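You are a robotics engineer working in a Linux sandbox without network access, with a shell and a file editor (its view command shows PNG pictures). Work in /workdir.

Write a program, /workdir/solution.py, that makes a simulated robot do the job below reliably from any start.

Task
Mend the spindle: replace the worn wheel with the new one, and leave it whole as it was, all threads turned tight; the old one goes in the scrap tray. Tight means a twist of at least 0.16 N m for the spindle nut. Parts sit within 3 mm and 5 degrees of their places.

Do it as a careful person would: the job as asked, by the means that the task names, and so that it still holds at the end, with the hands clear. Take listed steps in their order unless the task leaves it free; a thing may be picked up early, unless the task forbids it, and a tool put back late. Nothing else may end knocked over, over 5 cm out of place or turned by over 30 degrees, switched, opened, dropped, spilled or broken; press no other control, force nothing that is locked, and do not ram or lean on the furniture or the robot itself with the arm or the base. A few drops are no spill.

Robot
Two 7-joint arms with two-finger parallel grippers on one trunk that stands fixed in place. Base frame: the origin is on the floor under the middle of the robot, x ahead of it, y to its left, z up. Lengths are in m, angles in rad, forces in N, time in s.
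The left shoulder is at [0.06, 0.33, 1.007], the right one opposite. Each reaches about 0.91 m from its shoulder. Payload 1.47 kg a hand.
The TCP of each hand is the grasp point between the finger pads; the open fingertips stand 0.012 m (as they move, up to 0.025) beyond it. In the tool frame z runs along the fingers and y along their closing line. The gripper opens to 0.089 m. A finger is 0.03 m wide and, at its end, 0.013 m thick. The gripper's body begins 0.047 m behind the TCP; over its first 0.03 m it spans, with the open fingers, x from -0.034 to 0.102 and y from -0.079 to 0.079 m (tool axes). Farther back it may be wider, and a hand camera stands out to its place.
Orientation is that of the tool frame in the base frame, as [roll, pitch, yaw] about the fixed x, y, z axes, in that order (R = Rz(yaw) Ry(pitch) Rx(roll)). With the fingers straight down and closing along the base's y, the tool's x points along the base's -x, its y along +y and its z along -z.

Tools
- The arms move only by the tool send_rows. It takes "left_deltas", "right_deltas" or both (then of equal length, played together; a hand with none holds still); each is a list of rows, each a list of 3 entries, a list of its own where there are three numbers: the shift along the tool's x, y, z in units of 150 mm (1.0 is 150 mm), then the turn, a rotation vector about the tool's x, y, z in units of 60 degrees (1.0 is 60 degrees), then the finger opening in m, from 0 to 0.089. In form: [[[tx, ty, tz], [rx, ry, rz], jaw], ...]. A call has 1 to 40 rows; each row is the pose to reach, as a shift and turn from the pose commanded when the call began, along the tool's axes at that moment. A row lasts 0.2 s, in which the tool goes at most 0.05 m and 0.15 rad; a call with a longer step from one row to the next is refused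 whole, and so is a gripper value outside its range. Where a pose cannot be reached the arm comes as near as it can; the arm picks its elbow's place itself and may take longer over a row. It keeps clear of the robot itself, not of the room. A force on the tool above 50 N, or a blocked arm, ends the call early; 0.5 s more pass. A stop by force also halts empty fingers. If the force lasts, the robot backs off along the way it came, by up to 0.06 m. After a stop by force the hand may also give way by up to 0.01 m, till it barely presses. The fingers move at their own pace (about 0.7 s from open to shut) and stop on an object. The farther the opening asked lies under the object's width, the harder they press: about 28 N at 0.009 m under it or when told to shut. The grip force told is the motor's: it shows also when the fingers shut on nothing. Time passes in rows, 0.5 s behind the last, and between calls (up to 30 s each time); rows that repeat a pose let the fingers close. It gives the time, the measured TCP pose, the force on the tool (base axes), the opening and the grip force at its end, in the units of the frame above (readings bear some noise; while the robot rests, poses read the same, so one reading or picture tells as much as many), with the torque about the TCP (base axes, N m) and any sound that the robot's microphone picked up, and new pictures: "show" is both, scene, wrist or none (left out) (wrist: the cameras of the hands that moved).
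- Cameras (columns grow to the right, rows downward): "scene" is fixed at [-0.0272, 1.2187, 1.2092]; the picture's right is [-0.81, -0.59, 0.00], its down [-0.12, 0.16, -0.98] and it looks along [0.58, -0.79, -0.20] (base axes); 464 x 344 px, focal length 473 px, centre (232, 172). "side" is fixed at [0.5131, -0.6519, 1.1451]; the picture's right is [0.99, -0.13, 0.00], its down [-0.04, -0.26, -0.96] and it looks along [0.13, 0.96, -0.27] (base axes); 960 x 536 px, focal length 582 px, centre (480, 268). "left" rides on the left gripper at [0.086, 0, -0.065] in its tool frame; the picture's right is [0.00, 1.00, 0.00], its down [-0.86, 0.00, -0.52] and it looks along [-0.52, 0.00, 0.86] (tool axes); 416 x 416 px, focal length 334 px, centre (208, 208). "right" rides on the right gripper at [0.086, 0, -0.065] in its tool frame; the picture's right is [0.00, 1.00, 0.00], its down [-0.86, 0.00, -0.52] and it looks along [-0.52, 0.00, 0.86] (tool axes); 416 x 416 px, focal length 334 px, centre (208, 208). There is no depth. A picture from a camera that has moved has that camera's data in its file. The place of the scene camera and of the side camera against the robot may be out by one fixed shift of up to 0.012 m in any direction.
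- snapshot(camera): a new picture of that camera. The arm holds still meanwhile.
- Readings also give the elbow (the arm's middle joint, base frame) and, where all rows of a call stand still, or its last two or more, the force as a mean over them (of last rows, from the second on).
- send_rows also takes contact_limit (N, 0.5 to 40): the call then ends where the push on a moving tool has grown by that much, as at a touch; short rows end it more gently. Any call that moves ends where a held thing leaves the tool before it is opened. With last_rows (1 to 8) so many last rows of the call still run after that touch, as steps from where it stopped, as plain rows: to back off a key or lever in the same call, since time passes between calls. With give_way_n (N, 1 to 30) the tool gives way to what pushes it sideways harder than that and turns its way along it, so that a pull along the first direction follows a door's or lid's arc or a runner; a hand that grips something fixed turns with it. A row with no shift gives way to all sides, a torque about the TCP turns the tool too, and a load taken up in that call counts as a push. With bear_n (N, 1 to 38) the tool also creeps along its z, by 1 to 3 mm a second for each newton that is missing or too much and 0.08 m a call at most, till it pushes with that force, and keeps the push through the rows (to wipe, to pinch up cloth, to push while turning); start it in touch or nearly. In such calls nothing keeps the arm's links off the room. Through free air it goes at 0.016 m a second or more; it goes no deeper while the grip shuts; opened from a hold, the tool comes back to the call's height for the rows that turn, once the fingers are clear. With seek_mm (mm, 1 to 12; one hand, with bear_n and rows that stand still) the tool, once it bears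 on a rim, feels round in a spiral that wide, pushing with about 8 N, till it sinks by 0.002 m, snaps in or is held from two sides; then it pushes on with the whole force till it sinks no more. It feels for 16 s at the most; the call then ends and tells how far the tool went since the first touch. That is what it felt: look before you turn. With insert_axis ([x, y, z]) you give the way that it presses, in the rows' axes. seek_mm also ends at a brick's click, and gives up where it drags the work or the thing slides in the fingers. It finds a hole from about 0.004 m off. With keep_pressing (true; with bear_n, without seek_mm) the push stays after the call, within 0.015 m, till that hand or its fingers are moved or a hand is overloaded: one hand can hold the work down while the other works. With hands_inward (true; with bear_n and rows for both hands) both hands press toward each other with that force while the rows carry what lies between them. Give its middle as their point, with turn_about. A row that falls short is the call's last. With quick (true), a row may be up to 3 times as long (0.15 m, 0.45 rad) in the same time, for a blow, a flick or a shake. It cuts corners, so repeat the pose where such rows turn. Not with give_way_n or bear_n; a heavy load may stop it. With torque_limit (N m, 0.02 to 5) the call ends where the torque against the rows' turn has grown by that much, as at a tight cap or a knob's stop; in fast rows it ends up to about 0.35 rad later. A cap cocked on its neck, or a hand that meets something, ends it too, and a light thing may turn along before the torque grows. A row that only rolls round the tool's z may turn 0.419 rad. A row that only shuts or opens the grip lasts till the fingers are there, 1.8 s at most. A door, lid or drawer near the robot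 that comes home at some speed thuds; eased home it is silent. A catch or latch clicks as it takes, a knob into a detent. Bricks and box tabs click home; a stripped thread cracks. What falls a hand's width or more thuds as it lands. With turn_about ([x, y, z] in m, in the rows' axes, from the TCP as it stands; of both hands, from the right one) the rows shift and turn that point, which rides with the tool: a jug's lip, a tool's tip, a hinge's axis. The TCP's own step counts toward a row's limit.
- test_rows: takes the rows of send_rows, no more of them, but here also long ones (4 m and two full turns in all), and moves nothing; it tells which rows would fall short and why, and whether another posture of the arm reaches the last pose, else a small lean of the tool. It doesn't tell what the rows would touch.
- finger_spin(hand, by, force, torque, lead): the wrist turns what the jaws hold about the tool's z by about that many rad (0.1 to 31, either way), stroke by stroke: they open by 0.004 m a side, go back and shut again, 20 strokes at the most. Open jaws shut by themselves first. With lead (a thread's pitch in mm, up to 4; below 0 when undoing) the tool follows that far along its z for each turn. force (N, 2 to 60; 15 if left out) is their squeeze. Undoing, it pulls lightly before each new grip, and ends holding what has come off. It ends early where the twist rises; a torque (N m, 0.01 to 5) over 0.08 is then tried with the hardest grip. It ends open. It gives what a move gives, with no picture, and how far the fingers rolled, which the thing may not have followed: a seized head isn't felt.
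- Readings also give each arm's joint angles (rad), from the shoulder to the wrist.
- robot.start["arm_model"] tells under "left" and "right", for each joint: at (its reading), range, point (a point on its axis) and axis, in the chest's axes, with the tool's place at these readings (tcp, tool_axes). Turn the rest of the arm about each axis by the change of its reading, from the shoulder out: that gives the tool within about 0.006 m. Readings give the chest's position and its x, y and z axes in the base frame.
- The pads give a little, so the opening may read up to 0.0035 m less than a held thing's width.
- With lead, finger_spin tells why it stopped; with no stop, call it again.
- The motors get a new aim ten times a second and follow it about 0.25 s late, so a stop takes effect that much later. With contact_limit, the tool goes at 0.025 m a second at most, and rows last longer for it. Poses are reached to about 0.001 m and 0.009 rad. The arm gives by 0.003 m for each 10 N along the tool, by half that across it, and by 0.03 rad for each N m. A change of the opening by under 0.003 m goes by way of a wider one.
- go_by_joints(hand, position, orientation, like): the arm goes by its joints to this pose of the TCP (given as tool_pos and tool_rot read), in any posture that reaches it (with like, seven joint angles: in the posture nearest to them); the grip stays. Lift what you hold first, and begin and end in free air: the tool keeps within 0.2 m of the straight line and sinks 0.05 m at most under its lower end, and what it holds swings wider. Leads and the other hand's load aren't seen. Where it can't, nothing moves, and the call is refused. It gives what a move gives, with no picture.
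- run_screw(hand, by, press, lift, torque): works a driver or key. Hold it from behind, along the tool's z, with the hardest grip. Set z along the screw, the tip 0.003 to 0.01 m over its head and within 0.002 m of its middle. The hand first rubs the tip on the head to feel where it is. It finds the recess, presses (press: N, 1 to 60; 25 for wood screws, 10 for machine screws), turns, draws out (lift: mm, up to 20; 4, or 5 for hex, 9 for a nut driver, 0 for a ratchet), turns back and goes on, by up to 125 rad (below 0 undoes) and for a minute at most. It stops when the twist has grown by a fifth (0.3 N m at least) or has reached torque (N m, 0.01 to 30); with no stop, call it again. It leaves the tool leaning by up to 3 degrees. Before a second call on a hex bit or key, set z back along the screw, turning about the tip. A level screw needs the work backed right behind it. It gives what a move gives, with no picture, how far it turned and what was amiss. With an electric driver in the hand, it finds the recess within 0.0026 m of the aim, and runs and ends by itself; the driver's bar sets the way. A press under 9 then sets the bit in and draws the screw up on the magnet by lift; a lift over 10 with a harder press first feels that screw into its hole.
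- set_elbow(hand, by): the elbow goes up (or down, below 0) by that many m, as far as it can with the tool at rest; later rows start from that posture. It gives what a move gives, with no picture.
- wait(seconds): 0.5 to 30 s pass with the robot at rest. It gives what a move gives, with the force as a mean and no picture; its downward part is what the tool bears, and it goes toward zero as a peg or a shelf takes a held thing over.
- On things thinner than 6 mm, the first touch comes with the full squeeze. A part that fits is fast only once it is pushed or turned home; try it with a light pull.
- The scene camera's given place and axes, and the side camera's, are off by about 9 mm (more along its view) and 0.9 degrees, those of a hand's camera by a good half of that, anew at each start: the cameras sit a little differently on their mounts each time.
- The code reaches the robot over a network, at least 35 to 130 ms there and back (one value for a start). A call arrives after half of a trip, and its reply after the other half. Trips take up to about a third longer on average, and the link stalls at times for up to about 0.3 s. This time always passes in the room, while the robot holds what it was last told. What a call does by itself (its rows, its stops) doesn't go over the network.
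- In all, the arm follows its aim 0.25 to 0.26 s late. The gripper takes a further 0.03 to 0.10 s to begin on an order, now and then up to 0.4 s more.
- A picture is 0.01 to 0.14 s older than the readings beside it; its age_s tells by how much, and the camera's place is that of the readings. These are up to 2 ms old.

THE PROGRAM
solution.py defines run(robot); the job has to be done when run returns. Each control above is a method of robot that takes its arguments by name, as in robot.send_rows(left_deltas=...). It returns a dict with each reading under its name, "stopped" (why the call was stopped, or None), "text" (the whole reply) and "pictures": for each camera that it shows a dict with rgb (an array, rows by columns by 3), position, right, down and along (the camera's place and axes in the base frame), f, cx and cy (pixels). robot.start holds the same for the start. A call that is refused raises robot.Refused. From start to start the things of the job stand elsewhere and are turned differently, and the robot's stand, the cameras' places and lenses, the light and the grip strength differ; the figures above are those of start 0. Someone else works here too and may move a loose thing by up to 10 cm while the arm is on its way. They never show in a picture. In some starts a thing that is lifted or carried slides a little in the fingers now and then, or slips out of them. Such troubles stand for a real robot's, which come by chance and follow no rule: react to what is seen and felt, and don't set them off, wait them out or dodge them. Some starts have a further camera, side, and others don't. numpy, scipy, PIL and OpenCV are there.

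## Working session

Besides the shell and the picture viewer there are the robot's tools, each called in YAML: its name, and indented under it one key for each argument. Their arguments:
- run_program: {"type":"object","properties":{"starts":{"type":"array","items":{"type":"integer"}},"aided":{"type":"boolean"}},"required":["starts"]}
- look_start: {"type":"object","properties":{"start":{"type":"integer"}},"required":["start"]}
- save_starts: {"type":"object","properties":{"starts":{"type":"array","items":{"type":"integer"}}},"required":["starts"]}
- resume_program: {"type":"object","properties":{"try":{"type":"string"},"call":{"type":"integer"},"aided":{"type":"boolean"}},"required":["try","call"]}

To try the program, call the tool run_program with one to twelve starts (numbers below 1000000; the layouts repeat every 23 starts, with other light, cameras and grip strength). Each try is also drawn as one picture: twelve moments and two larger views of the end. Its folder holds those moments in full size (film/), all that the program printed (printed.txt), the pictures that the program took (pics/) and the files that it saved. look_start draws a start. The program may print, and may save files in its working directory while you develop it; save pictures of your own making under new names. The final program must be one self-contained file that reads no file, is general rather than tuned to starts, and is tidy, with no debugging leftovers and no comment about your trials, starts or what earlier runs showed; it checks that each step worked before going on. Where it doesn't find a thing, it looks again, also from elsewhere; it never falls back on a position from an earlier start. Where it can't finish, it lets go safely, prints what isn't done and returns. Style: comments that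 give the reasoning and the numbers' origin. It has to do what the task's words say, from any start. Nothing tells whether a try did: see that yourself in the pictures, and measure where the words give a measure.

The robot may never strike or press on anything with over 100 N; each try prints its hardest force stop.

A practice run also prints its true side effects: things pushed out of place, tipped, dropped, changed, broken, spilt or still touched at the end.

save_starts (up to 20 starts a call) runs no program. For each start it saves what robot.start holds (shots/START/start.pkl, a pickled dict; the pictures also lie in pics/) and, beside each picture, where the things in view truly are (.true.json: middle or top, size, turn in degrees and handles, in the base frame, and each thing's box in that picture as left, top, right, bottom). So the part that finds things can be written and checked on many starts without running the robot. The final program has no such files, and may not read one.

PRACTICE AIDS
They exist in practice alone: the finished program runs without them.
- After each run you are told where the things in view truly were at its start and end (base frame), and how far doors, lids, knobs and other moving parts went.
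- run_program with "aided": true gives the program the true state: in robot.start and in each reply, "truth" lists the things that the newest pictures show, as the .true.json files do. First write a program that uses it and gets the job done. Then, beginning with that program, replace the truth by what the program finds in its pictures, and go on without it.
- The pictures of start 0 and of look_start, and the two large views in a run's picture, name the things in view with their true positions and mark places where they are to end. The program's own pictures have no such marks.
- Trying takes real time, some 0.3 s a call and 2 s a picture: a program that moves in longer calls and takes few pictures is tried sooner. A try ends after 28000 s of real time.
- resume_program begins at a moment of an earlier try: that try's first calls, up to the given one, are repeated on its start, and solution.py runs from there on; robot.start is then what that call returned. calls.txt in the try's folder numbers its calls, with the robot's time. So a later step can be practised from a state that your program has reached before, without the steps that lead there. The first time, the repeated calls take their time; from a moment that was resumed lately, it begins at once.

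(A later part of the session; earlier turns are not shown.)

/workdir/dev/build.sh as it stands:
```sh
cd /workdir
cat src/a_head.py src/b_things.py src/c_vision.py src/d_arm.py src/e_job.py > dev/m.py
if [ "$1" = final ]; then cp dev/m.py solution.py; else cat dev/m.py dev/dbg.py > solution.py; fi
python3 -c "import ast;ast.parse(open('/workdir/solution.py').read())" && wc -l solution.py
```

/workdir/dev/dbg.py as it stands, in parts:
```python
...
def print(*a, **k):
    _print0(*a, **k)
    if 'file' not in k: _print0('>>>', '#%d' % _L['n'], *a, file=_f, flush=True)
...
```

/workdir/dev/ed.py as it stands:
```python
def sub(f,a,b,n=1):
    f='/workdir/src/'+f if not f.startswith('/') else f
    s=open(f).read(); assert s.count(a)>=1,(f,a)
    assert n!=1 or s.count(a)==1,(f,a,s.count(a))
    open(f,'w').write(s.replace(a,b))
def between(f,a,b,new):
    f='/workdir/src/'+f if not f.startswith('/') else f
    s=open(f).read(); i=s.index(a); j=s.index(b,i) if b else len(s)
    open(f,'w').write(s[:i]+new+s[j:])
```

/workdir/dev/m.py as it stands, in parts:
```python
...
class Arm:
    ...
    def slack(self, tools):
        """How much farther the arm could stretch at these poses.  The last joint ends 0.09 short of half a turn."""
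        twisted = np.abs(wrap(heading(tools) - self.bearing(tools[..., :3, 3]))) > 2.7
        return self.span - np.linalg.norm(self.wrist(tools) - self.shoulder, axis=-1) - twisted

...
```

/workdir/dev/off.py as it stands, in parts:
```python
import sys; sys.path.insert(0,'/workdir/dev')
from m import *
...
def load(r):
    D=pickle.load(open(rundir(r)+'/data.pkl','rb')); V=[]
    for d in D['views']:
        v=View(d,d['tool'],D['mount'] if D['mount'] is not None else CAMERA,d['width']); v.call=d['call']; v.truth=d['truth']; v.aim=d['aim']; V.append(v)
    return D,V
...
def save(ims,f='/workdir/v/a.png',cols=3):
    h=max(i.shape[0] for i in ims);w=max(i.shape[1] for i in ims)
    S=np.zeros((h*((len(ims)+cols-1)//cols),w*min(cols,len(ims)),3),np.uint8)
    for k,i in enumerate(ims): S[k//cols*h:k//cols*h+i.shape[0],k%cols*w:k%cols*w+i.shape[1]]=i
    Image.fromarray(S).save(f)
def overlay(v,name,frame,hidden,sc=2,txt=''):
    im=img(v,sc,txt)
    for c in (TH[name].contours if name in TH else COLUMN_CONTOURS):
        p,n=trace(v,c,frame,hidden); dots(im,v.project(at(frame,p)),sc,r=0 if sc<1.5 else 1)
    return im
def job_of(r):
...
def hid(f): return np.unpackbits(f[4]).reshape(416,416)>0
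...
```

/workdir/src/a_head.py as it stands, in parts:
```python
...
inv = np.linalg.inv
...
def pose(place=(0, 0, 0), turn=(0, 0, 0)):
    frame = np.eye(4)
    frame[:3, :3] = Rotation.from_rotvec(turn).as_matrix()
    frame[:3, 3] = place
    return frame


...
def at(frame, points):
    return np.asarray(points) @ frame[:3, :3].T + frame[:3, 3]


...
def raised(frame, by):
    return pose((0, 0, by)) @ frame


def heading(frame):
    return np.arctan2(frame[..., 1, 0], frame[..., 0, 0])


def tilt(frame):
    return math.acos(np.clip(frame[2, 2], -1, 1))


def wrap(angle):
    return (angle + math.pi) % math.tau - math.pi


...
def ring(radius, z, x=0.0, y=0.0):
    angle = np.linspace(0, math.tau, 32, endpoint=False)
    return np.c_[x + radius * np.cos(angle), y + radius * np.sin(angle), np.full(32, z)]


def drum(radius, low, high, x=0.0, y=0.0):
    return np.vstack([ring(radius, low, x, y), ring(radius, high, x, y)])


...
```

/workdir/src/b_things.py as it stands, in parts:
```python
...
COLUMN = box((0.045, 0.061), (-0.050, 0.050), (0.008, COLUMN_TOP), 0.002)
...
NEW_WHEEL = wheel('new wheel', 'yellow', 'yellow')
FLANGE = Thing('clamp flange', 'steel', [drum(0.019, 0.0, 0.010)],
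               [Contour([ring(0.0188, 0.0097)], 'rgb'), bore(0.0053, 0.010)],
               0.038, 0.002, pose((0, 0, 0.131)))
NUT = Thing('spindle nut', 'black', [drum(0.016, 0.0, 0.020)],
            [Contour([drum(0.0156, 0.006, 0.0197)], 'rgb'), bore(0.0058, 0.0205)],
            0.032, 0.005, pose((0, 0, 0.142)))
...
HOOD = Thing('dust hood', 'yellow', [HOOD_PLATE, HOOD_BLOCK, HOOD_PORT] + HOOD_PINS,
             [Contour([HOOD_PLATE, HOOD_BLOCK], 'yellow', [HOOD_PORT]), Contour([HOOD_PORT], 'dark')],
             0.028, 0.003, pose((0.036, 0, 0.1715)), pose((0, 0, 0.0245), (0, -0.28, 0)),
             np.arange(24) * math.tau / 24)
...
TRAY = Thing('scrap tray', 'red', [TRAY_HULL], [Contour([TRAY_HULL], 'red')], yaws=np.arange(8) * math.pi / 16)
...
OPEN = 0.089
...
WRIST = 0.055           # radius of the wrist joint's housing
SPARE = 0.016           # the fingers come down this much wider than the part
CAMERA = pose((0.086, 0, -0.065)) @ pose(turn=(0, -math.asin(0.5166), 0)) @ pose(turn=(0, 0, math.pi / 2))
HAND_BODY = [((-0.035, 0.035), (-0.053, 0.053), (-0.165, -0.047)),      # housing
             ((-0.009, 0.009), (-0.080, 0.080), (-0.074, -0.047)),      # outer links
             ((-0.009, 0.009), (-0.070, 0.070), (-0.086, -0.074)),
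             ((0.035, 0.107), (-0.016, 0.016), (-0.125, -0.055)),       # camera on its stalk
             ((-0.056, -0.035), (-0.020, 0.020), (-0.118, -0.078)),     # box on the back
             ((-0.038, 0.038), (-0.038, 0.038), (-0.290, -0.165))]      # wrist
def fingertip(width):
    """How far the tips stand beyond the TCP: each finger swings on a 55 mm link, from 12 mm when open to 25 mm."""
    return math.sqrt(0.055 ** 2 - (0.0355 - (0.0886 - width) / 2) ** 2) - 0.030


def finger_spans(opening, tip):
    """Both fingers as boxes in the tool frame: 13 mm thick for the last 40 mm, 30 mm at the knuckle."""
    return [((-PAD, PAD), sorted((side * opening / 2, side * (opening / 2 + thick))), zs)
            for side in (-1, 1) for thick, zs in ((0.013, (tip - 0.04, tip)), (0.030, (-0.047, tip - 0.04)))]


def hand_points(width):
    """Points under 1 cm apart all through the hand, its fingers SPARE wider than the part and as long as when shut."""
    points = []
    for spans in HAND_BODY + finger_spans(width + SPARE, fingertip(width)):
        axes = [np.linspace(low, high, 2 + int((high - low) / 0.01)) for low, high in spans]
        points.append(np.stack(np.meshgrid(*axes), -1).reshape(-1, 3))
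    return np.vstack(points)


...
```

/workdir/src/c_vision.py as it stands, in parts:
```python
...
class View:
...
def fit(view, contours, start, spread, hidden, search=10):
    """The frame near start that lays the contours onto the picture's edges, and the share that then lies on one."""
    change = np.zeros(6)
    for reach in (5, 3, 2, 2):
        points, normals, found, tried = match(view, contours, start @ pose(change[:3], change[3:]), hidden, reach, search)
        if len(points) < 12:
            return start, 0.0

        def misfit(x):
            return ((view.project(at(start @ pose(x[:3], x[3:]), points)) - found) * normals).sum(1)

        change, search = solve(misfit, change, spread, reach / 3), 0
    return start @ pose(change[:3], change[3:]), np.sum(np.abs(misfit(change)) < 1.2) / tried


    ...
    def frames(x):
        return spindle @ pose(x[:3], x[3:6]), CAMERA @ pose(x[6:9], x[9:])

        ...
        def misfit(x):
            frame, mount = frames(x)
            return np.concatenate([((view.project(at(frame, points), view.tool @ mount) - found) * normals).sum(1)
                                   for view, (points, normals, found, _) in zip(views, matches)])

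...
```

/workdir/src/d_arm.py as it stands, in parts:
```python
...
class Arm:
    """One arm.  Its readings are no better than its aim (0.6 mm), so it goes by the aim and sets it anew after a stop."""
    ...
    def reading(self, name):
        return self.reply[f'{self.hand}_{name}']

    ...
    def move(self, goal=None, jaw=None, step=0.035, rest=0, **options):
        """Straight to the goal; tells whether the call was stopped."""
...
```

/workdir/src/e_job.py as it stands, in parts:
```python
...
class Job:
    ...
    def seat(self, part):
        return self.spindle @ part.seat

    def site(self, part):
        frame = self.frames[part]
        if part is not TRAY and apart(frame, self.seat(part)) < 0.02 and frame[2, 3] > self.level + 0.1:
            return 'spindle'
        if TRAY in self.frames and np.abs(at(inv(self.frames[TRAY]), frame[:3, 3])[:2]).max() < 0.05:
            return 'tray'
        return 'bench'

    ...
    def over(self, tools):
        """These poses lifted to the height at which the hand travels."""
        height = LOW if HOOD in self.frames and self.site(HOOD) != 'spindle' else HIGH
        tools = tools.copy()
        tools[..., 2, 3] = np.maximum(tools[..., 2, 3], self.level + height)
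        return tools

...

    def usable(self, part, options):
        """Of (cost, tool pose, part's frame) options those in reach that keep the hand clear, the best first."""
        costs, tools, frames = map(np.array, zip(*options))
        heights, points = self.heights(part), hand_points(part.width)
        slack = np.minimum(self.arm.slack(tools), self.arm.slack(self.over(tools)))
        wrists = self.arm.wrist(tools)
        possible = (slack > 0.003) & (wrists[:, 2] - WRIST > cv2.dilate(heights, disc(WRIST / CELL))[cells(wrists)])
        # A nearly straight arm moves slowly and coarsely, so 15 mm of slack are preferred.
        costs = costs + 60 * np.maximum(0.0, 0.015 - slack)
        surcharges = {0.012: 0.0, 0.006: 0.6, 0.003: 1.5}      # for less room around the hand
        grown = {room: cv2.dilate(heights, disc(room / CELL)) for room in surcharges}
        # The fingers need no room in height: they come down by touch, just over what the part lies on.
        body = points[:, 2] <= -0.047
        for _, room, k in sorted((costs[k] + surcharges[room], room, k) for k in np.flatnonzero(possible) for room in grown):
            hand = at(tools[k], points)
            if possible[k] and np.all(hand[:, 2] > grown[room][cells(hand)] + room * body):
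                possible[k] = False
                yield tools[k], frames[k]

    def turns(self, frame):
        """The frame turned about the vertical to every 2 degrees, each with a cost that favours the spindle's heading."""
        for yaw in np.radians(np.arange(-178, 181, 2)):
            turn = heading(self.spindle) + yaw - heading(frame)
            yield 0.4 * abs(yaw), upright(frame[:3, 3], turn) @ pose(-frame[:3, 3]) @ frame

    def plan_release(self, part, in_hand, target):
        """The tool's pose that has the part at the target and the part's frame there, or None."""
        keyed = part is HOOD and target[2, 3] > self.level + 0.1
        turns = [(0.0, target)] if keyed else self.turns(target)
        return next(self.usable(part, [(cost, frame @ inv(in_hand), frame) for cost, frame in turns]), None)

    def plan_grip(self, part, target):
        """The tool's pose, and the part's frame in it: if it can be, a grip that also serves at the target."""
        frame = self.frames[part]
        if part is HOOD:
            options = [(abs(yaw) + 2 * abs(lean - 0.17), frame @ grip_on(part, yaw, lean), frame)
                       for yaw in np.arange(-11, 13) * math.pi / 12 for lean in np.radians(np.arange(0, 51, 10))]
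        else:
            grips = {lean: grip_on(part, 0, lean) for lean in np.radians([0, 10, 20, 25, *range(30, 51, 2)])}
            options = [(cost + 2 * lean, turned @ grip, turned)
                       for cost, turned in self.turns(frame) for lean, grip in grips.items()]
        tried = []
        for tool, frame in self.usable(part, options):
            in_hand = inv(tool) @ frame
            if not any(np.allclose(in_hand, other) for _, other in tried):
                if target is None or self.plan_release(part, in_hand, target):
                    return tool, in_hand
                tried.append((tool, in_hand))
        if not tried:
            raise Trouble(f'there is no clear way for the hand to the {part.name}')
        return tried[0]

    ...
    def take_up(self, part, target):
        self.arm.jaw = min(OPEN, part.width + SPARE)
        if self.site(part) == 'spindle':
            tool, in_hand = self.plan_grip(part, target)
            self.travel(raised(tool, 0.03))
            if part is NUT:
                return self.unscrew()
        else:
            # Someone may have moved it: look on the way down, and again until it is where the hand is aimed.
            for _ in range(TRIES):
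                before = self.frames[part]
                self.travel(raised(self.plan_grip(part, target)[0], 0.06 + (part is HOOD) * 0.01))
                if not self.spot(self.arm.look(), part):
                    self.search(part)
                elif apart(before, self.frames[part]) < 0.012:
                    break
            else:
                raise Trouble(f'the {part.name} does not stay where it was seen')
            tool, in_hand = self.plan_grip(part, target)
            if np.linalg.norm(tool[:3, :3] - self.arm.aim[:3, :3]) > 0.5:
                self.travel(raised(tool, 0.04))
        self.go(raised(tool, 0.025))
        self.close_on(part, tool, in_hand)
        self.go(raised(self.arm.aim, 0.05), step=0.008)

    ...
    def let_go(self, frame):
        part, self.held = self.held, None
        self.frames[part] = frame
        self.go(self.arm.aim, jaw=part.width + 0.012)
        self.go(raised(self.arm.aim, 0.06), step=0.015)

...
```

View /workdir/v/a.png

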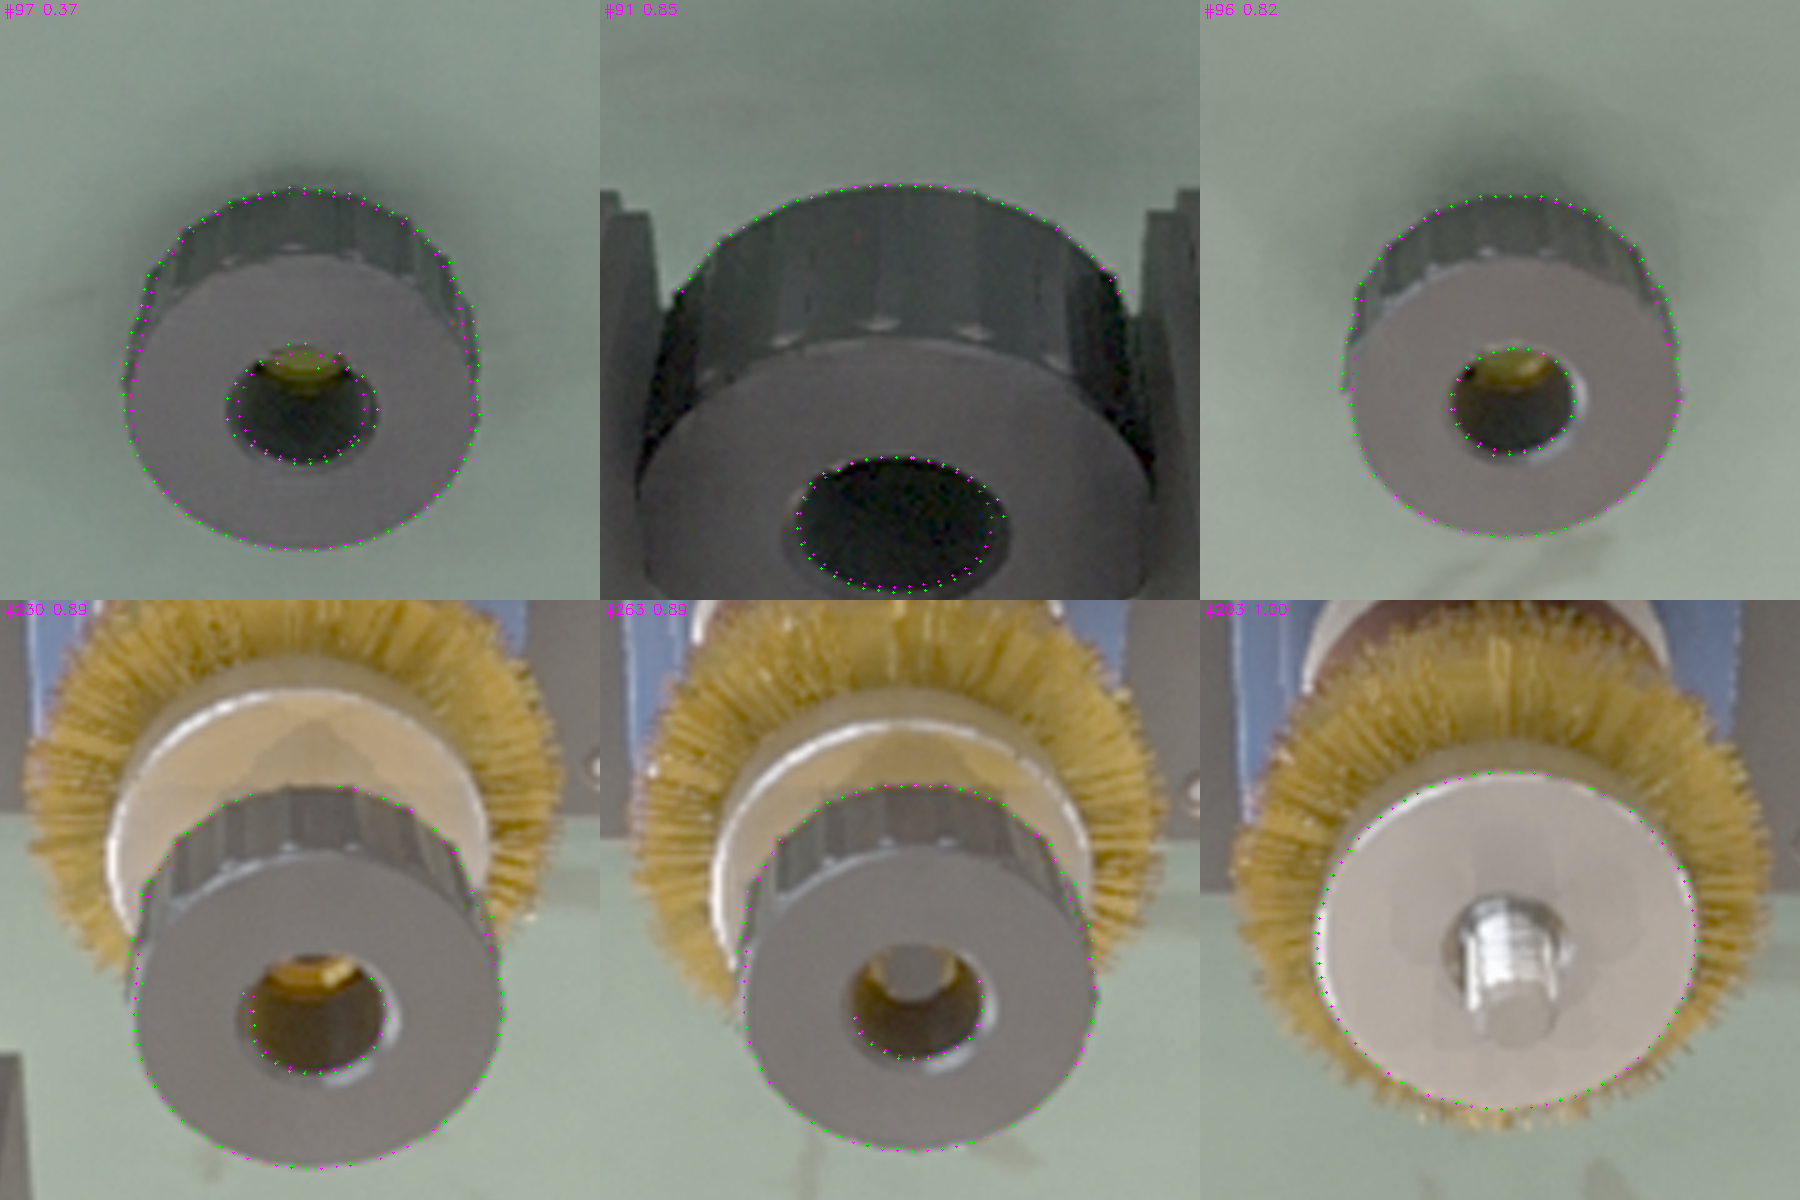

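```bash
cd /workdir && python3 - <<'E'
import sys; sys.path.insert(0,'dev')
from ed import *
sub('b_things.py','drum(0.0156, 0.006, 0.0197)','drum(0.016, 0.006, 0.0195)')
sub('b_things.py','ring(0.0188, 0.0097)','ring(0.019, 0.0097)')
sub('c_vision.py','''    return start @ pose(change[:3], change[3:]), np.sum(np.abs(misfit(change)) < 1.2) / tried''',
'''    # A contour may be off by a pixel, and by the 0.3 mm that the models leave out of the parts' shapes.
    allowed = 1 + 0.0003 * view.focal / np.linalg.norm((start - view.camera)[:3, 3])
    return start @ pose(change[:3], change[3:]), np.sum(np.abs(misfit(change)) < allowed) / tried''')
sub('b_things.py','''SPARE = 0.016           # the fingers come down this much wider than the part
''','''WIDE = 0.030            # the fingers come down this much wider than a part,
SPARE = 0.012           # and open by this much to let it go
''')
between('b_things.py','def hand_points(width):','        axes =','''def hand_points(width, spare):
    """Points under 1 cm apart all through the hand, its fingers open by spare more than width and as long as when shut."""
    points = []
    for spans in HAND_BODY + finger_spans(width + spare, fingertip(width)):
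''')
sub('e_job.py','def usable(self, part, options):','def usable(self, part, options, spare):')
sub('e_job.py','hand_points(part.width)','hand_points(part.width, spare)')
sub('e_job.py','for cost, frame in turns]), None)','for cost, frame in turns], SPARE), None)')
sub('e_job.py','''            options = [(cost + 2 * lean, turned @ grip, turned)
                       for cost, turned in self.turns(frame) for lean, grip in grips.items()]
''','''            # Where room is short the hand may come down 8 mm to one side: shutting slides the part to its middle.
            shifts = [(0.0, np.eye(4))] + [(1.0, pose((0, y, 0))) for y in (-0.008, 0.008) if self.site(part) != 'spindle']
            options = [(cost + more + 2 * lean, turned @ shift @ grip, turned @ shift)
                       for cost, turned in self.turns(frame) for more, shift in shifts for lean, grip in grips.items()]
''')
sub('e_job.py','self.usable(part, options):','self.usable(part, options, WIDE):')
sub('e_job.py','self.arm.jaw = min(OPEN, part.width + SPARE)','self.arm.jaw = part.width + WIDE')
sub('e_job.py','jaw=part.width + 0.012','jaw=part.width + SPARE')
sub('/tmp/p.py','import sys','import sys',0)
E
bash dev/build.sh; cat > /tmp/p.py <<'E'
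import sys; sys.path.insert(0,'/workdir/dev')
from off import *
import time
j,D,V=job_of('015_start13')
sp=j.spindle
j.frames={TRAY:j.frames[TRAY],NEW_WHEEL:j.frames[NEW_WHEEL],HOOD:sp@pose((-0.08,0.3,0))@HOOD.rest}
w0=j.frames[NEW_WHEEL]
rng=np.random.default_rng(0)
for k in range(8):
    j.spindle=pose(rng.normal(size=3)*0.0007*(k>0))@sp
    j.frames[NEW_WHEEL]=pose(rng.normal(size=3)*0.001*(k>0))@w0
    t=time.time()
    try:
        tool,ih=j.plan_grip(NEW_WHEEL,j.seat(NEW_WHEEL))
        h=at(inv(sp)@tool,hand_points(0.058,WIDE)); d=np.linalg.norm(np.maximum(0,np.maximum(COLUMN.min(0)-h,h-COLUMN.max(0))),axis=1).min()
        print('yaw %.0f lean %.0f'%(np.degrees(wrap(heading(tool)-heading(sp))),180-np.degrees(tilt(tool))),'slack %.0f %.0f clear %.0f t %.1f'%(j.arm.slack(tool)*1000,j.arm.slack(j.over(tool))*1000,d*1000,time.time()-t))
    except Trouble as e: print(e,time.time()-t)
E
python3 /tmp/p.py
```

```text
1222 solution.py
yaw 10 lean 40 slack 9 6 clear 5 t 0.2
yaw 14 lean 42 slack 15 14 clear 6 t 0.2
yaw 10 lean 42 slack 13 12 clear 2 t 0.1
yaw 14 lean 42 slack 12 12 clear 7 t 0.2
yaw 14 lean 42 slack 14 14 clear 6 t 0.2
yaw 10 lean 40 slack 8 5 clear 5 t 0.2
yaw 10 lean 40 slack 8 5 clear 5 t 0.2
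yaw 10 lean 40 slack 9 6 clear 4 t 0.2
```

```bash
cd /workdir && python3 - <<'E'
import sys; sys.path.insert(0,'dev')
from ed import *
sub('e_job.py','{0.012: 0.0, 0.006: 0.6, 0.003: 1.5}','{0.012: 0.0, 0.009: 0.3, 0.006: 1.0, 0.003: 2.5}')
sub('e_job.py','[(1.0, pose((0, y, 0)))','[(0.6, pose((0, y, 0)))')
E
bash dev/build.sh; python3 /tmp/p.py
```

```text
1222 solution.py
yaw 12 lean 40 slack 7 4 clear 8 t 0.2
yaw 14 lean 42 slack 15 14 clear 6 t 0.2
yaw 14 lean 42 slack 14 14 clear 6 t 0.2
yaw 14 lean 42 slack 12 12 clear 7 t 0.2
yaw 14 lean 42 slack 14 14 clear 6 t 0.2
yaw 12 lean 40 slack 6 4 clear 8 t 0.2
yaw 10 lean 40 slack 8 5 clear 5 t 0.2
yaw 14 lean 40 slack 10 8 clear 8 t 0.2
```

run_program:
  starts: [13,5,1,2]
  aided: true

```text
start 13: the program ran to its end; ended at 416 s after 202 calls; force stops 0; side effects: none; picture: runs/018_start13/film.png
truly, at the start (base frame, m): backing flange middle [0.711, -0.286, 0.82], turned -135.0 degrees; sanding drum middle [0.711, -0.286, 0.834], turned -135.0 degrees; new wheel middle [0.882, -0.285, 0.748], turned -138.0 degrees; clamp flange middle [0.711, -0.286, 0.876], turned -135.0 degrees; spindle nut middle [0.711, -0.286, 0.892], turned -135.0 degrees; dust hood middle [0.72, -0.295, 0.909], turned -135.0 degrees; worn wheel middle [0.711, -0.286, 0.863], turned -135.0 degrees; scrap top [0.456, -0.456, 0.744], turned -135.0 degrees; scrap tray middle [0.456, -0.456, 0.755], turned -135.0 degrees
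truly, at the end (base frame, m): backing flange middle [0.711, -0.286, 0.82], turned -135.0 degrees; sanding drum middle [0.711, -0.286, 0.834], turned -135.0 degrees; spacer middle [0.711, -0.286, 0.849], turned -135.0 degrees; new wheel middle [0.882, -0.285, 0.748], turned -138.0 degrees; clamp flange middle [0.549, -0.326, 0.745], turned -135.0 degrees; spindle nut middle [0.61, -0.386, 0.75], turned -119.0 degrees; dust hood middle [0.538, -0.636, 0.755], turned -135.0 degrees; worn wheel middle [0.456, -0.458, 0.752], turned -173.0 degrees; scrap top [0.456, -0.456, 0.744], turned -135.0 degrees
Trying again: the fingers met something over the new wheel.
Trying again: the fingers met something over the new wheel.
Trying again: the fingers met something over the new wheel.
Trying again: the fingers met something over the new wheel.
Trying again: the fingers met something over the new wheel.
Trying again: the fingers met something over the new wheel.
Stopped: the new wheel could not be brought to the spindle.
Not done: put on the new wheel; put on the clamp flange; put on the spindle nut; tighten the spindle nut; put on the dust hood.

start 5: the program ran to its end; ended at 642 s after 266 calls; force stops 0; side effects: none; picture: runs/018_start5/film.png
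truly, at the start (base frame, m): backing flange middle [0.711, -0.286, 0.82], turned -135.0 degrees; sanding drum middle [0.711, -0.286, 0.834], turned -135.0 degrees; spacer middle [0.711, -0.286, 0.849], turned -135.0 degrees; new wheel middle [0.863, -0.062, 0.748], turned 102.0 degrees; clamp flange middle [0.711, -0.286, 0.876], turned -135.0 degrees; spindle nut middle [0.711, -0.286, 0.892], turned -135.0 degrees; dust hood middle [0.72, -0.295, 0.909], turned -135.0 degrees; worn wheel middle [0.711, -0.286, 0.863], turned -135.0 degrees; scrap top [0.456, -0.456, 0.744], turned -135.0 degrees; scrap tray middle [0.456, -0.456, 0.755], turned -135.0 degrees
truly, at the end (base frame, m): backing flange middle [0.711, -0.286, 0.82], turned -135.0 degrees; sanding drum middle [0.711, -0.286, 0.834], turned -135.0 degrees; spacer middle [0.711, -0.286, 0.849], turned -135.0 degrees; new wheel middle [0.71, -0.286, 0.863], turned 50.0 degrees; clamp flange middle [0.711, -0.286, 0.876], turned -129.0 degrees; spindle nut middle [0.711, -0.286, 0.892], turned -149.0 degrees; dust hood middle [0.719, -0.295, 0.909], turned -135.0 degrees; worn wheel middle [0.458, -0.457, 0.752], turned -95.0 degrees; scrap top [0.456, -0.456, 0.744], turned -135.0 degrees

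start 1: the program ran to its end; ended at 682 s after 269 calls; force stops 0; side effects: none; picture: runs/018_start1/film.png
truly, at the start (base frame, m): backing flange middle [0.705, 0.2, 0.82], turned -90.0 degrees; sanding drum middle [0.705, 0.2, 0.834], turned -90.0 degrees; spacer middle [0.705, 0.2, 0.849], turned -90.0 degrees; new wheel middle [0.62, 0.335, 0.748], turned -51.0 degrees; clamp flange middle [0.705, 0.2, 0.876], turned -90.0 degrees; spindle nut middle [0.705, 0.2, 0.892], turned -90.0 degrees; dust hood middle [0.718, 0.2, 0.909], turned -90.0 degrees; worn wheel middle [0.705, 0.2, 0.863], turned -90.0 degrees; scrap top [0.645, -0.1, 0.744], turned -90.0 degrees
truly, at the end (base frame, m): backing flange middle [0.705, 0.2, 0.82], turned -90.0 degrees; sanding drum middle [0.705, 0.2, 0.834], turned -90.0 degrees; spacer middle [0.705, 0.2, 0.849], turned -90.0 degrees; new wheel middle [0.705, 0.2, 0.863], turned -51.0 degrees; clamp flange middle [0.705, 0.2, 0.876], turned -39.0 degrees; spindle nut middle [0.705, 0.2, 0.892], turned -88.0 degrees; dust hood middle [0.718, 0.2, 0.909], turned -90.0 degrees; worn wheel middle [0.646, -0.101, 0.752], turned -126.0 degrees; scrap top [0.645, -0.1, 0.744], turned -90.0 degrees

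start 2: the program ran to its end; ended at 671 s after 271 calls; force stops 0; side effects: none; picture: runs/018_start2/film.png
truly, at the start (base frame, m): backing flange middle [0.705, 0.2, 0.82], turned -90.0 degrees; sanding drum middle [0.705, 0.2, 0.834], turned -90.0 degrees; spacer middle [0.705, 0.2, 0.849], turned -90.0 degrees; new wheel middle [0.738, 0.378, 0.748], turned -133.0 degrees; clamp flange middle [0.705, 0.2, 0.876], turned -90.0 degrees; spindle nut middle [0.705, 0.2, 0.892], turned -90.0 degrees; dust hood middle [0.718, 0.2, 0.909], turned -90.0 degrees; worn wheel middle [0.705, 0.2, 0.863], turned -90.0 degrees; scrap top [0.645, -0.1, 0.744], turned -90.0 degrees; scrap tray middle [0.645, -0.1, 0.755], turned -90.0 degrees
truly, at the end (base frame, m): backing flange middle [0.705, 0.2, 0.82], turned -90.0 degrees; sanding drum middle [0.705, 0.2, 0.834], turned -90.0 degrees; spacer middle [0.705, 0.2, 0.849], turned -90.0 degrees; new wheel middle [0.705, 0.2, 0.863], turned -133.0 degrees; clamp flange middle [0.705, 0.2, 0.876], turned -90.0 degrees; spindle nut middle [0.705, 0.2, 0.892], turned -88.0 degrees; dust hood middle [0.717, 0.201, 0.909], turned -94.0 degrees; worn wheel middle [0.646, -0.101, 0.752], turned -126.0 degrees; scrap top [0.645, -0.1, 0.744], turned -90.0 degrees
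```

```bash
cd /workdir; ls -ld --time-style=full-iso runs/018*/log.txt; sed -n '/bring \[.new wheel/,$p' runs/018_start13/log.txt | cut -c1-220 | head -20; echo; sed -n '/bring \[.dust hood., .spindle/,$p' runs/018_start2/log.txt | cut -c1-260
```

```text
-rw-r--r-- 1 agent agent 7262 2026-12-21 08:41:56.151865086 +0000 runs/018_start1/log.txt
-rw-r--r-- 1 agent agent 5844 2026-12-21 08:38:01.204150655 +0000 runs/018_start13/log.txt
-rw-r--r-- 1 agent agent 7373 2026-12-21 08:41:46.039211710 +0000 runs/018_start2/log.txt
-rw-r--r-- 1 agent agent 7596 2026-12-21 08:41:34.254820112 +0000 runs/018_start5/log.txt
#145 bring ['new wheel', 'spindle']
#145 take_up ['new wheel']
  grip yaw 16 lean 42 [-15.3   0.   23.5]
  #151 spot new wheel True [0.92] err [-0.7  0.3 -1.1] true [0.882, -0.285, 0.748] tilt 0/0.5 age 0
  grip yaw 14 lean 42 [-15.3   0.   23.5]
   #153 send_rows {} [0.8825, -0.2739, 0.7896] 0.0884 [4.5, 2.6, 0.1] ['stopped in row 2 (right hand): touch']
>>> #153 Trying again: the fingers met something over the new wheel.
#155 take_up ['new wheel']
  grip yaw 14 lean 42 [-15.3   0.   23.5]
  #160 spot new wheel True [0.9] err [ 0.3  0.1 -1.5] true [0.882, -0.285, 0.748] tilt 0/0.6 age 0
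  grip yaw 16 lean 43 [-15.3  -0.   23.5]
   #162 send_rows {} [0.8798, -0.2708, 0.7939] 0.0884 [-0.8, -0.1, 0.7] ['stopped in row 2 (right hand): touch']
>>> #162 Trying again: the fingers met something over the new wheel.
#164 take_up ['new wheel']
  grip yaw 16 lean 43 [-15.3  -0.   23.5]
  #169 spot new wheel True [0.91] err [ 0.7  0.1 -1.6] true [0.882, -0.285, 0.748] tilt 0/0.7 age 0
  grip yaw 16 lean 43 [-15.3   0.   23.5]
   #171 send_rows {} [0.8816, -0.2722, 0.794] 0.0884 [0.9, 1.3, 0.3] ['stopped in row 2 (right hand): touch']
>>> #171 Trying again: the fingers met something over the new wheel.
#173 take_up ['new wheel']

#244 bring ['dust hood', 'spindle']
#244 take_up ['dust hood']
  grip yaw -0 lean 26 [-4.   0.  29.7]
  #249 spot dust hood True [0.94] err [-0.3  1.  -0.9] true [0.631, 0.484, 0.755] tilt 17/16.5 age 0
  grip yaw -0 lean 27 [-4.   0.  29.7]
#253 put_on_column []
  #258 hold dust hood True [0.79, 0.78, 0.58] [-2.8 -0.4 28.5] rot [ -0.  -11.8  -0.3] err [ 0.8  0.5 -0.2] true [0.718, 0.2, 0.955] tilt 0/1.8 age 0
   #260 send_rows {} [0.7387, 0.1979, 0.9494] 0.0282 [-1.5, 0.4, -0.3] ['stopped in row 3 (left hand): touch']
  gap 10.6
   #261 send_rows {'bear_n': 12, 'seek_mm': 2} [0.7362, 0.1961, 0.9435] 0.0274 [0.7, 0.5, 0.8] ['the left tool went since the first touch: [-0.0032, -0.0014, -0.0072]', 'stopped in row 3 (left hand): it sank and bears again, or is held from two sides; the comm
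  gap 5.0
  #269 on_spindle dust hood True [0.49, 0.94] off seat [-2.4 -0.7  3.6] err [-0.6  0.3 -1.4] true [0.717, 0.201, 0.909] tilt 12/11.1 age 0
#269 withdraw []
calls 271 cpu 13
```

```bash
cd /workdir && ls runs/018_start13/film runs/018_start13/pics | head -30; cat > /tmp/p.py <<'E'
import sys; sys.path.insert(0,'/workdir/dev')
from off import *
ims=[]
for r,cs in (('018_start13',(151,)),('018_start2',(258,269))):
    D,V=load(r)
    for c in cs:
        F=[f for f in D['fits'] if V[f[0]].call==c and f[1]!='column']
        f=max(F,key=lambda f:f[-1])
        ims.append(overlay(V[f[0]],f[1],f[6],hid(f),1.5,txt='%.2f'%f[-1]))
fs=sorted(glob.glob('/workdir/runs/018_start13/film/*'))
print(fs[-6:])
for f in fs[-5:-2]:
    im=np.array(Image.open(f).convert('RGB')); ims.append(cv2.resize(im,None,fx=624/im.shape[1],fy=624/im.shape[1]))
save(ims)
E
python3 /tmp/p.py
```

```text
runs/018_start13/film:
00_0s.png
01_16s.png
02_30s.png
03_49s.png
04_61s.png
05_77s.png
06_139s.png
07_255s.png
08_285s.png
09_334s.png
10_371s.png
11_416s.png

runs/018_start13/pics:
000_left.json
000_left.png
000_right.json
000_right.png
000_scene.json
000_scene.png
000_side.json
000_side.png
005_right.json
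005_right.png
009_right.json
009_right.png
013_right.json
013_right.png
016_right.json
['/workdir/runs/018_start13/film/06_139s.png', '/workdir/runs/018_start13/film/07_255s.png', '/workdir/runs/018_start13/film/08_285s.png', '/workdir/runs/018_start13/film/09_334s.png', '/workdir/runs/018_start13/film/10_371s.png', '/workdir/runs/018_start13/film/11_416s.png']
```

View /workdir/v/a.png

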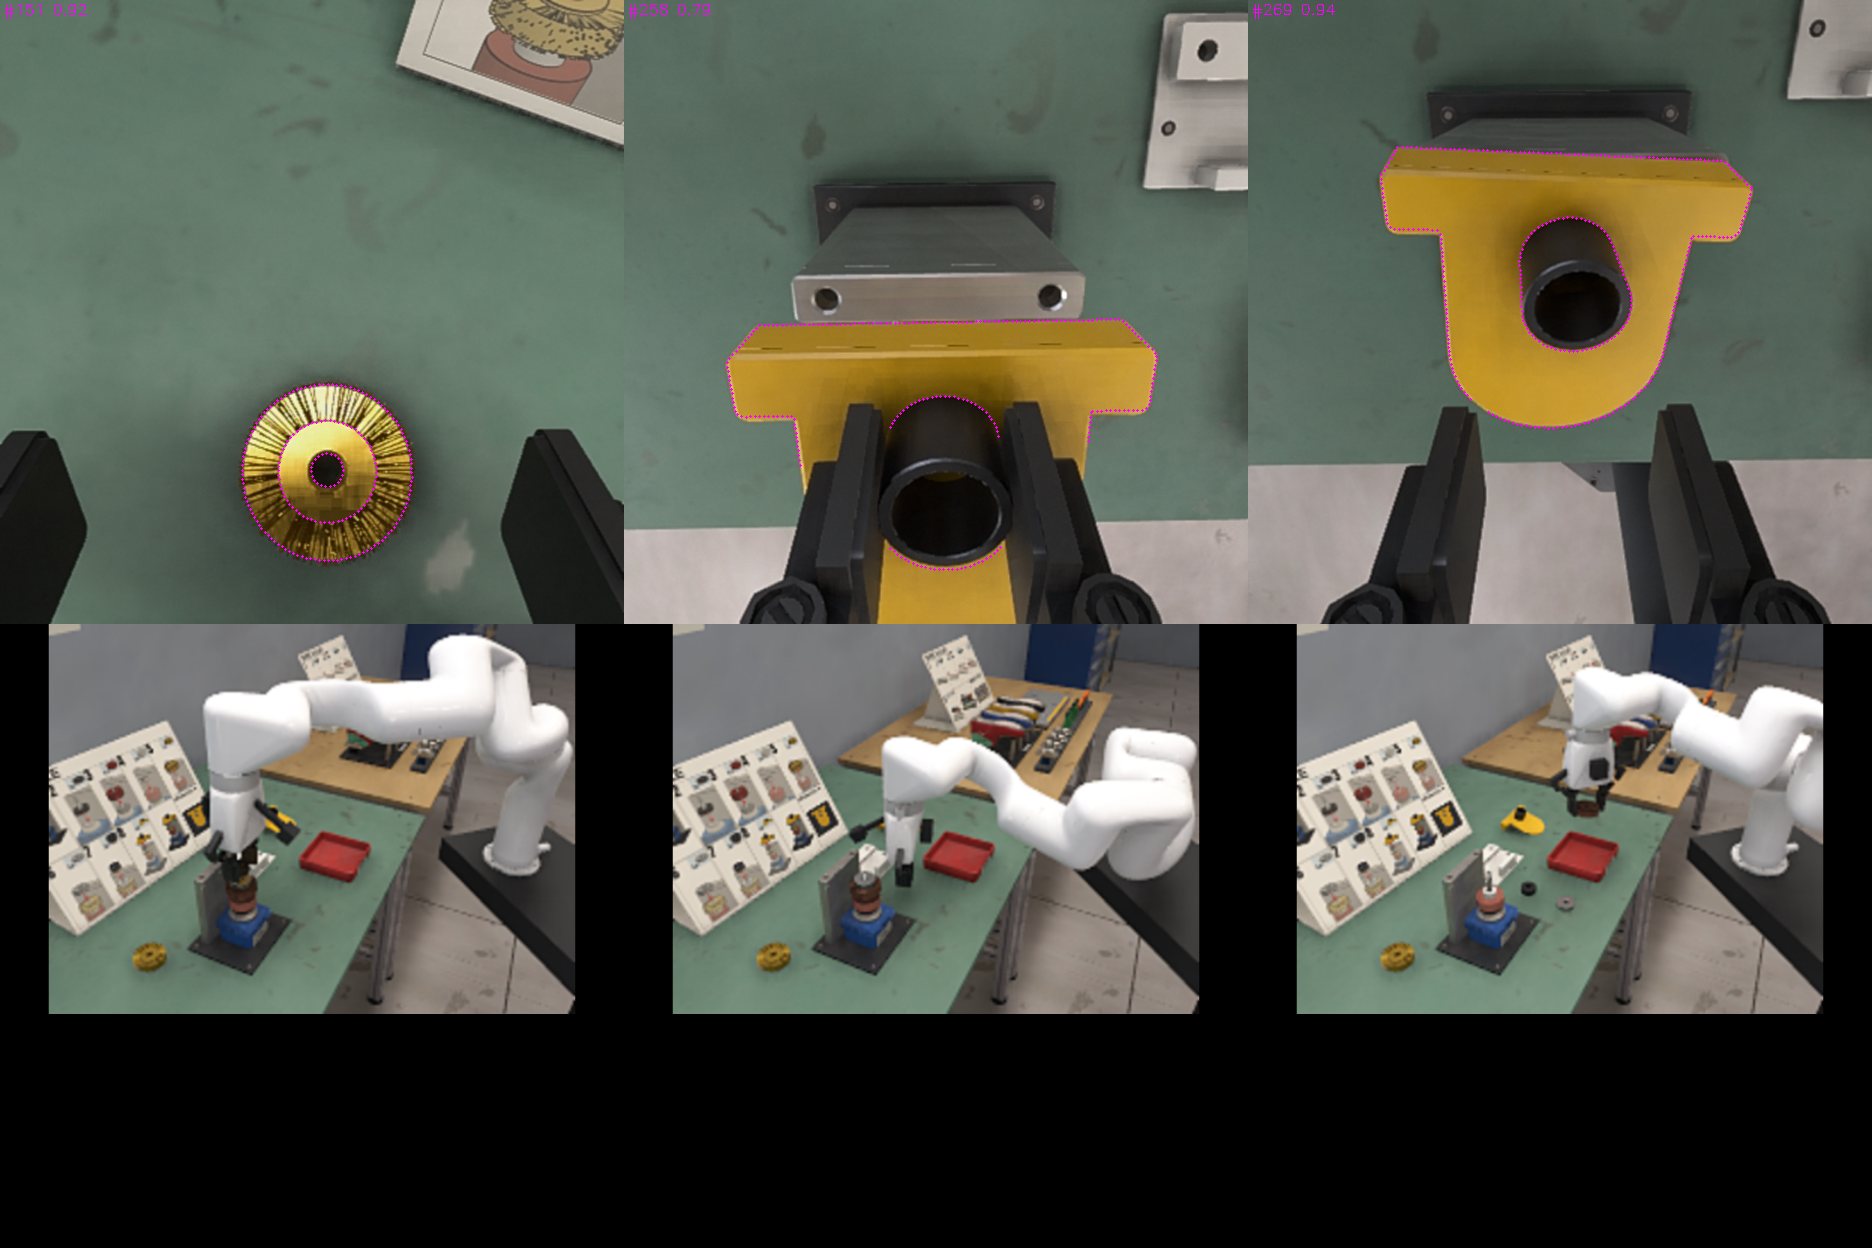

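```bash
cd /workdir && cat src/a_head.py src/b_things.py src/c_vision.py src/d_arm.py > /tmp/lib.py && cat /tmp/lib.py - > solution.py <<'E'

def run(robot):
    import pickle
    np.set_printoptions(precision=4, suppress=True)
    robot.start['arm_model'] = pickle.load(open('/workdir/dev/arm_model0.pkl','rb')) if 'arm_model' not in robot.start else robot.start['arm_model']
    a = Arm(robot, 'right')
    def show(t): print(t, a.reading('tool_pos'), a.reading('force'), a.reading('moment'), 'elbow', a.reading('elbow'), a.reading('joint angles'), a.reply['stopped'])
    show('start')
    for k in range(5):
        a.move(raised(a.aim, -0.003), rest=3); show(k)
    pics = {c: robot.snapshot(camera=c)['pictures'][c] for c in ('scene', 'side')}
    a.reply = robot.set_elbow(hand='right', by=0.1); show('elbow')
    print(a.reply['text'][-300:])
    pics['after'] = robot.snapshot(camera='side')['pictures']['side']
    for k in range(3):
        a.move(raised(a.aim, -0.003), rest=3); show(k)
E
sed -n 148,154p runs/018_start13/calls.txt
```

```text
148 351.8 s go_by_joints
149 353.3 s send_rows
150 354.3 s wait
151 354.4 s snapshot
152 356.0 s send_rows
153 357.0 s send_rows
154 359.7 s send_rows
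```

resume_program:
  try: "018_start13"
  call: 152

```text
start 13: the program ran to its end; ended at 369 s after 12 calls; force stops 0; side effects: none; picture: runs/019_start13/film.png
truly, at the start (base frame, m): backing flange middle [0.711, -0.286, 0.82], turned -135.0 degrees; sanding drum middle [0.711, -0.286, 0.834], turned -135.0 degrees; new wheel middle [0.882, -0.285, 0.748], turned -138.0 degrees; clamp flange middle [0.711, -0.286, 0.876], turned -135.0 degrees; spindle nut middle [0.711, -0.286, 0.892], turned -135.0 degrees; dust hood middle [0.72, -0.295, 0.909], turned -135.0 degrees; worn wheel middle [0.711, -0.286, 0.863], turned -135.0 degrees; scrap top [0.456, -0.456, 0.744], turned -135.0 degrees; scrap tray middle [0.456, -0.456, 0.755], turned -135.0 degrees
truly, at the end (base frame, m): backing flange middle [0.711, -0.286, 0.82], turned -135.0 degrees; sanding drum middle [0.711, -0.286, 0.834], turned -135.0 degrees; new wheel middle [0.882, -0.285, 0.748], turned -138.0 degrees; clamp flange middle [0.549, -0.325, 0.745], turned -135.0 degrees; spindle nut middle [0.61, -0.386, 0.75], turned -121.0 degrees; dust hood middle [0.538, -0.635, 0.755], turned -135.0 degrees; worn wheel middle [0.457, -0.458, 0.752], turned -173.0 degrees; scrap top [0.456, -0.456, 0.744], turned -135.0 degrees; leaflet middle [0.9, -0.592, 0.873], turned -141.0 degrees
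start [0.8827, -0.2733, 0.7906] [0.9, 1.7, 0.4] [-0.05, 0.08, -0.11] elbow [0.3329, -0.2162, 0.967] [-2.571, -1.717, 1.51, 0.724, 1.342, 0.85, 0.539] None
0 [0.8808, -0.2742, 0.7892] [3.3, 3.1, 1.9] [-0.33, 0.54, -0.31] elbow [0.3335, -0.2184, 0.9659] [-2.574, -1.721, 1.51, 0.717, 1.34, 0.848, 0.546] None
1 [0.8808, -0.2739, 0.7875] [6.0, 3.3, 2.7] [-0.4, 0.81, -0.38] elbow [0.334, -0.2185, 0.9686] [-2.578, -1.723, 1.508, 0.709, 1.337, 0.855, 0.55] None
2 [0.8815, -0.2742, 0.7824] [3.2, 4.1, 2.4] [-0.37, 0.63, -0.35] elbow [0.3346, -0.22, 0.9613] [-2.578, -1.728, 1.51, 0.71, 1.339, 0.845, 0.553] None
3 [0.8816, -0.275, 0.7801] [6.1, 4.7, 3.1] [-0.36, 0.71, -0.36] elbow [0.334, -0.2222, 0.9628] [-2.58, -1.733, 1.51, 0.707, 1.339, 0.845, 0.557] None
4 [0.882, -0.2734, 0.7781] [5.8, 4.1, 4.0] [-0.38, 0.87, -0.38] elbow [0.3316, -0.2206, 0.9619] [-2.585, -1.735, 1.51, 0.696, 1.335, 0.846, 0.56] None
elbow [0.8804, -0.2724, 0.7755] [1.3, 3.9, 1.4] [-0.38, 0.36, -0.4] elbow [0.345, -0.2473, 1.031] [-2.768, -1.344, 2.609, 0.806, -0.106, 0.552, 0.991] None
grip_force: 0.0
right_joint angles: [-2.768, -1.344, 2.609, 0.806, -0.106, 0.552, 0.991]
right_elbow: [0.345, -0.2473, 1.031]
right hand out of reach, approached as far as the arm can: row 1
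chest position: [-0.0, 0.0001, 1.0066]
chest axes: [[1.0, 0.0, 0.0], [0.0, 1.0, -0.0001], [0.0, 0.0001, 1.0]]
0 [0.8799, -0.2716, 0.7731] [2.2, 4.0, 1.4] [-0.33, 0.44, -0.35] elbow [0.3447, -0.2502, 1.0276] [-2.772, -1.351, 2.611, 0.798, -0.103, 0.552, 0.99] None
1 [0.8802, -0.2722, 0.7695] [2.1, 3.5, 2.8] [-0.38, 0.46, -0.36] elbow [0.344, -0.2497, 1.0214] [-2.775, -1.361, 2.609, 0.785, -0.101, 0.553, 0.99] None
2 [0.8803, -0.2737, 0.7673] [5.7, 3.5, 2.0] [-0.39, 0.69, -0.39] elbow [0.3473, -0.2491, 1.0198] [-2.78, -1.37, 2.611, 0.773, -0.099, 0.562, 0.986] None
```

```bash
cd /workdir && ls runs/019_start13/pics; python3 -c "
from PIL import Image
import glob
fs=sorted(glob.glob('runs/019_start13/pics/*.png'))[-3:]
print(fs)
S=Image.new('RGB',(1860,700))
a=Image.open(fs[0]).crop((40,100,280,340)).resize((620,620),Image.BICUBIC); S.paste(a,(0,0))
for k,f in enumerate(fs[1:]): S.paste(Image.open(f).crop((320,200,560,440)).resize((620,620),Image.BICUBIC),(620*(k+1),0))
S.save('v/a.png')"
```

```text
183_scene.json
183_scene.png
184_side.json
184_side.png
186_side.json
186_side.png
['runs/019_start13/pics/183_scene.png', 'runs/019_start13/pics/184_side.png', 'runs/019_start13/pics/186_side.png']
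```

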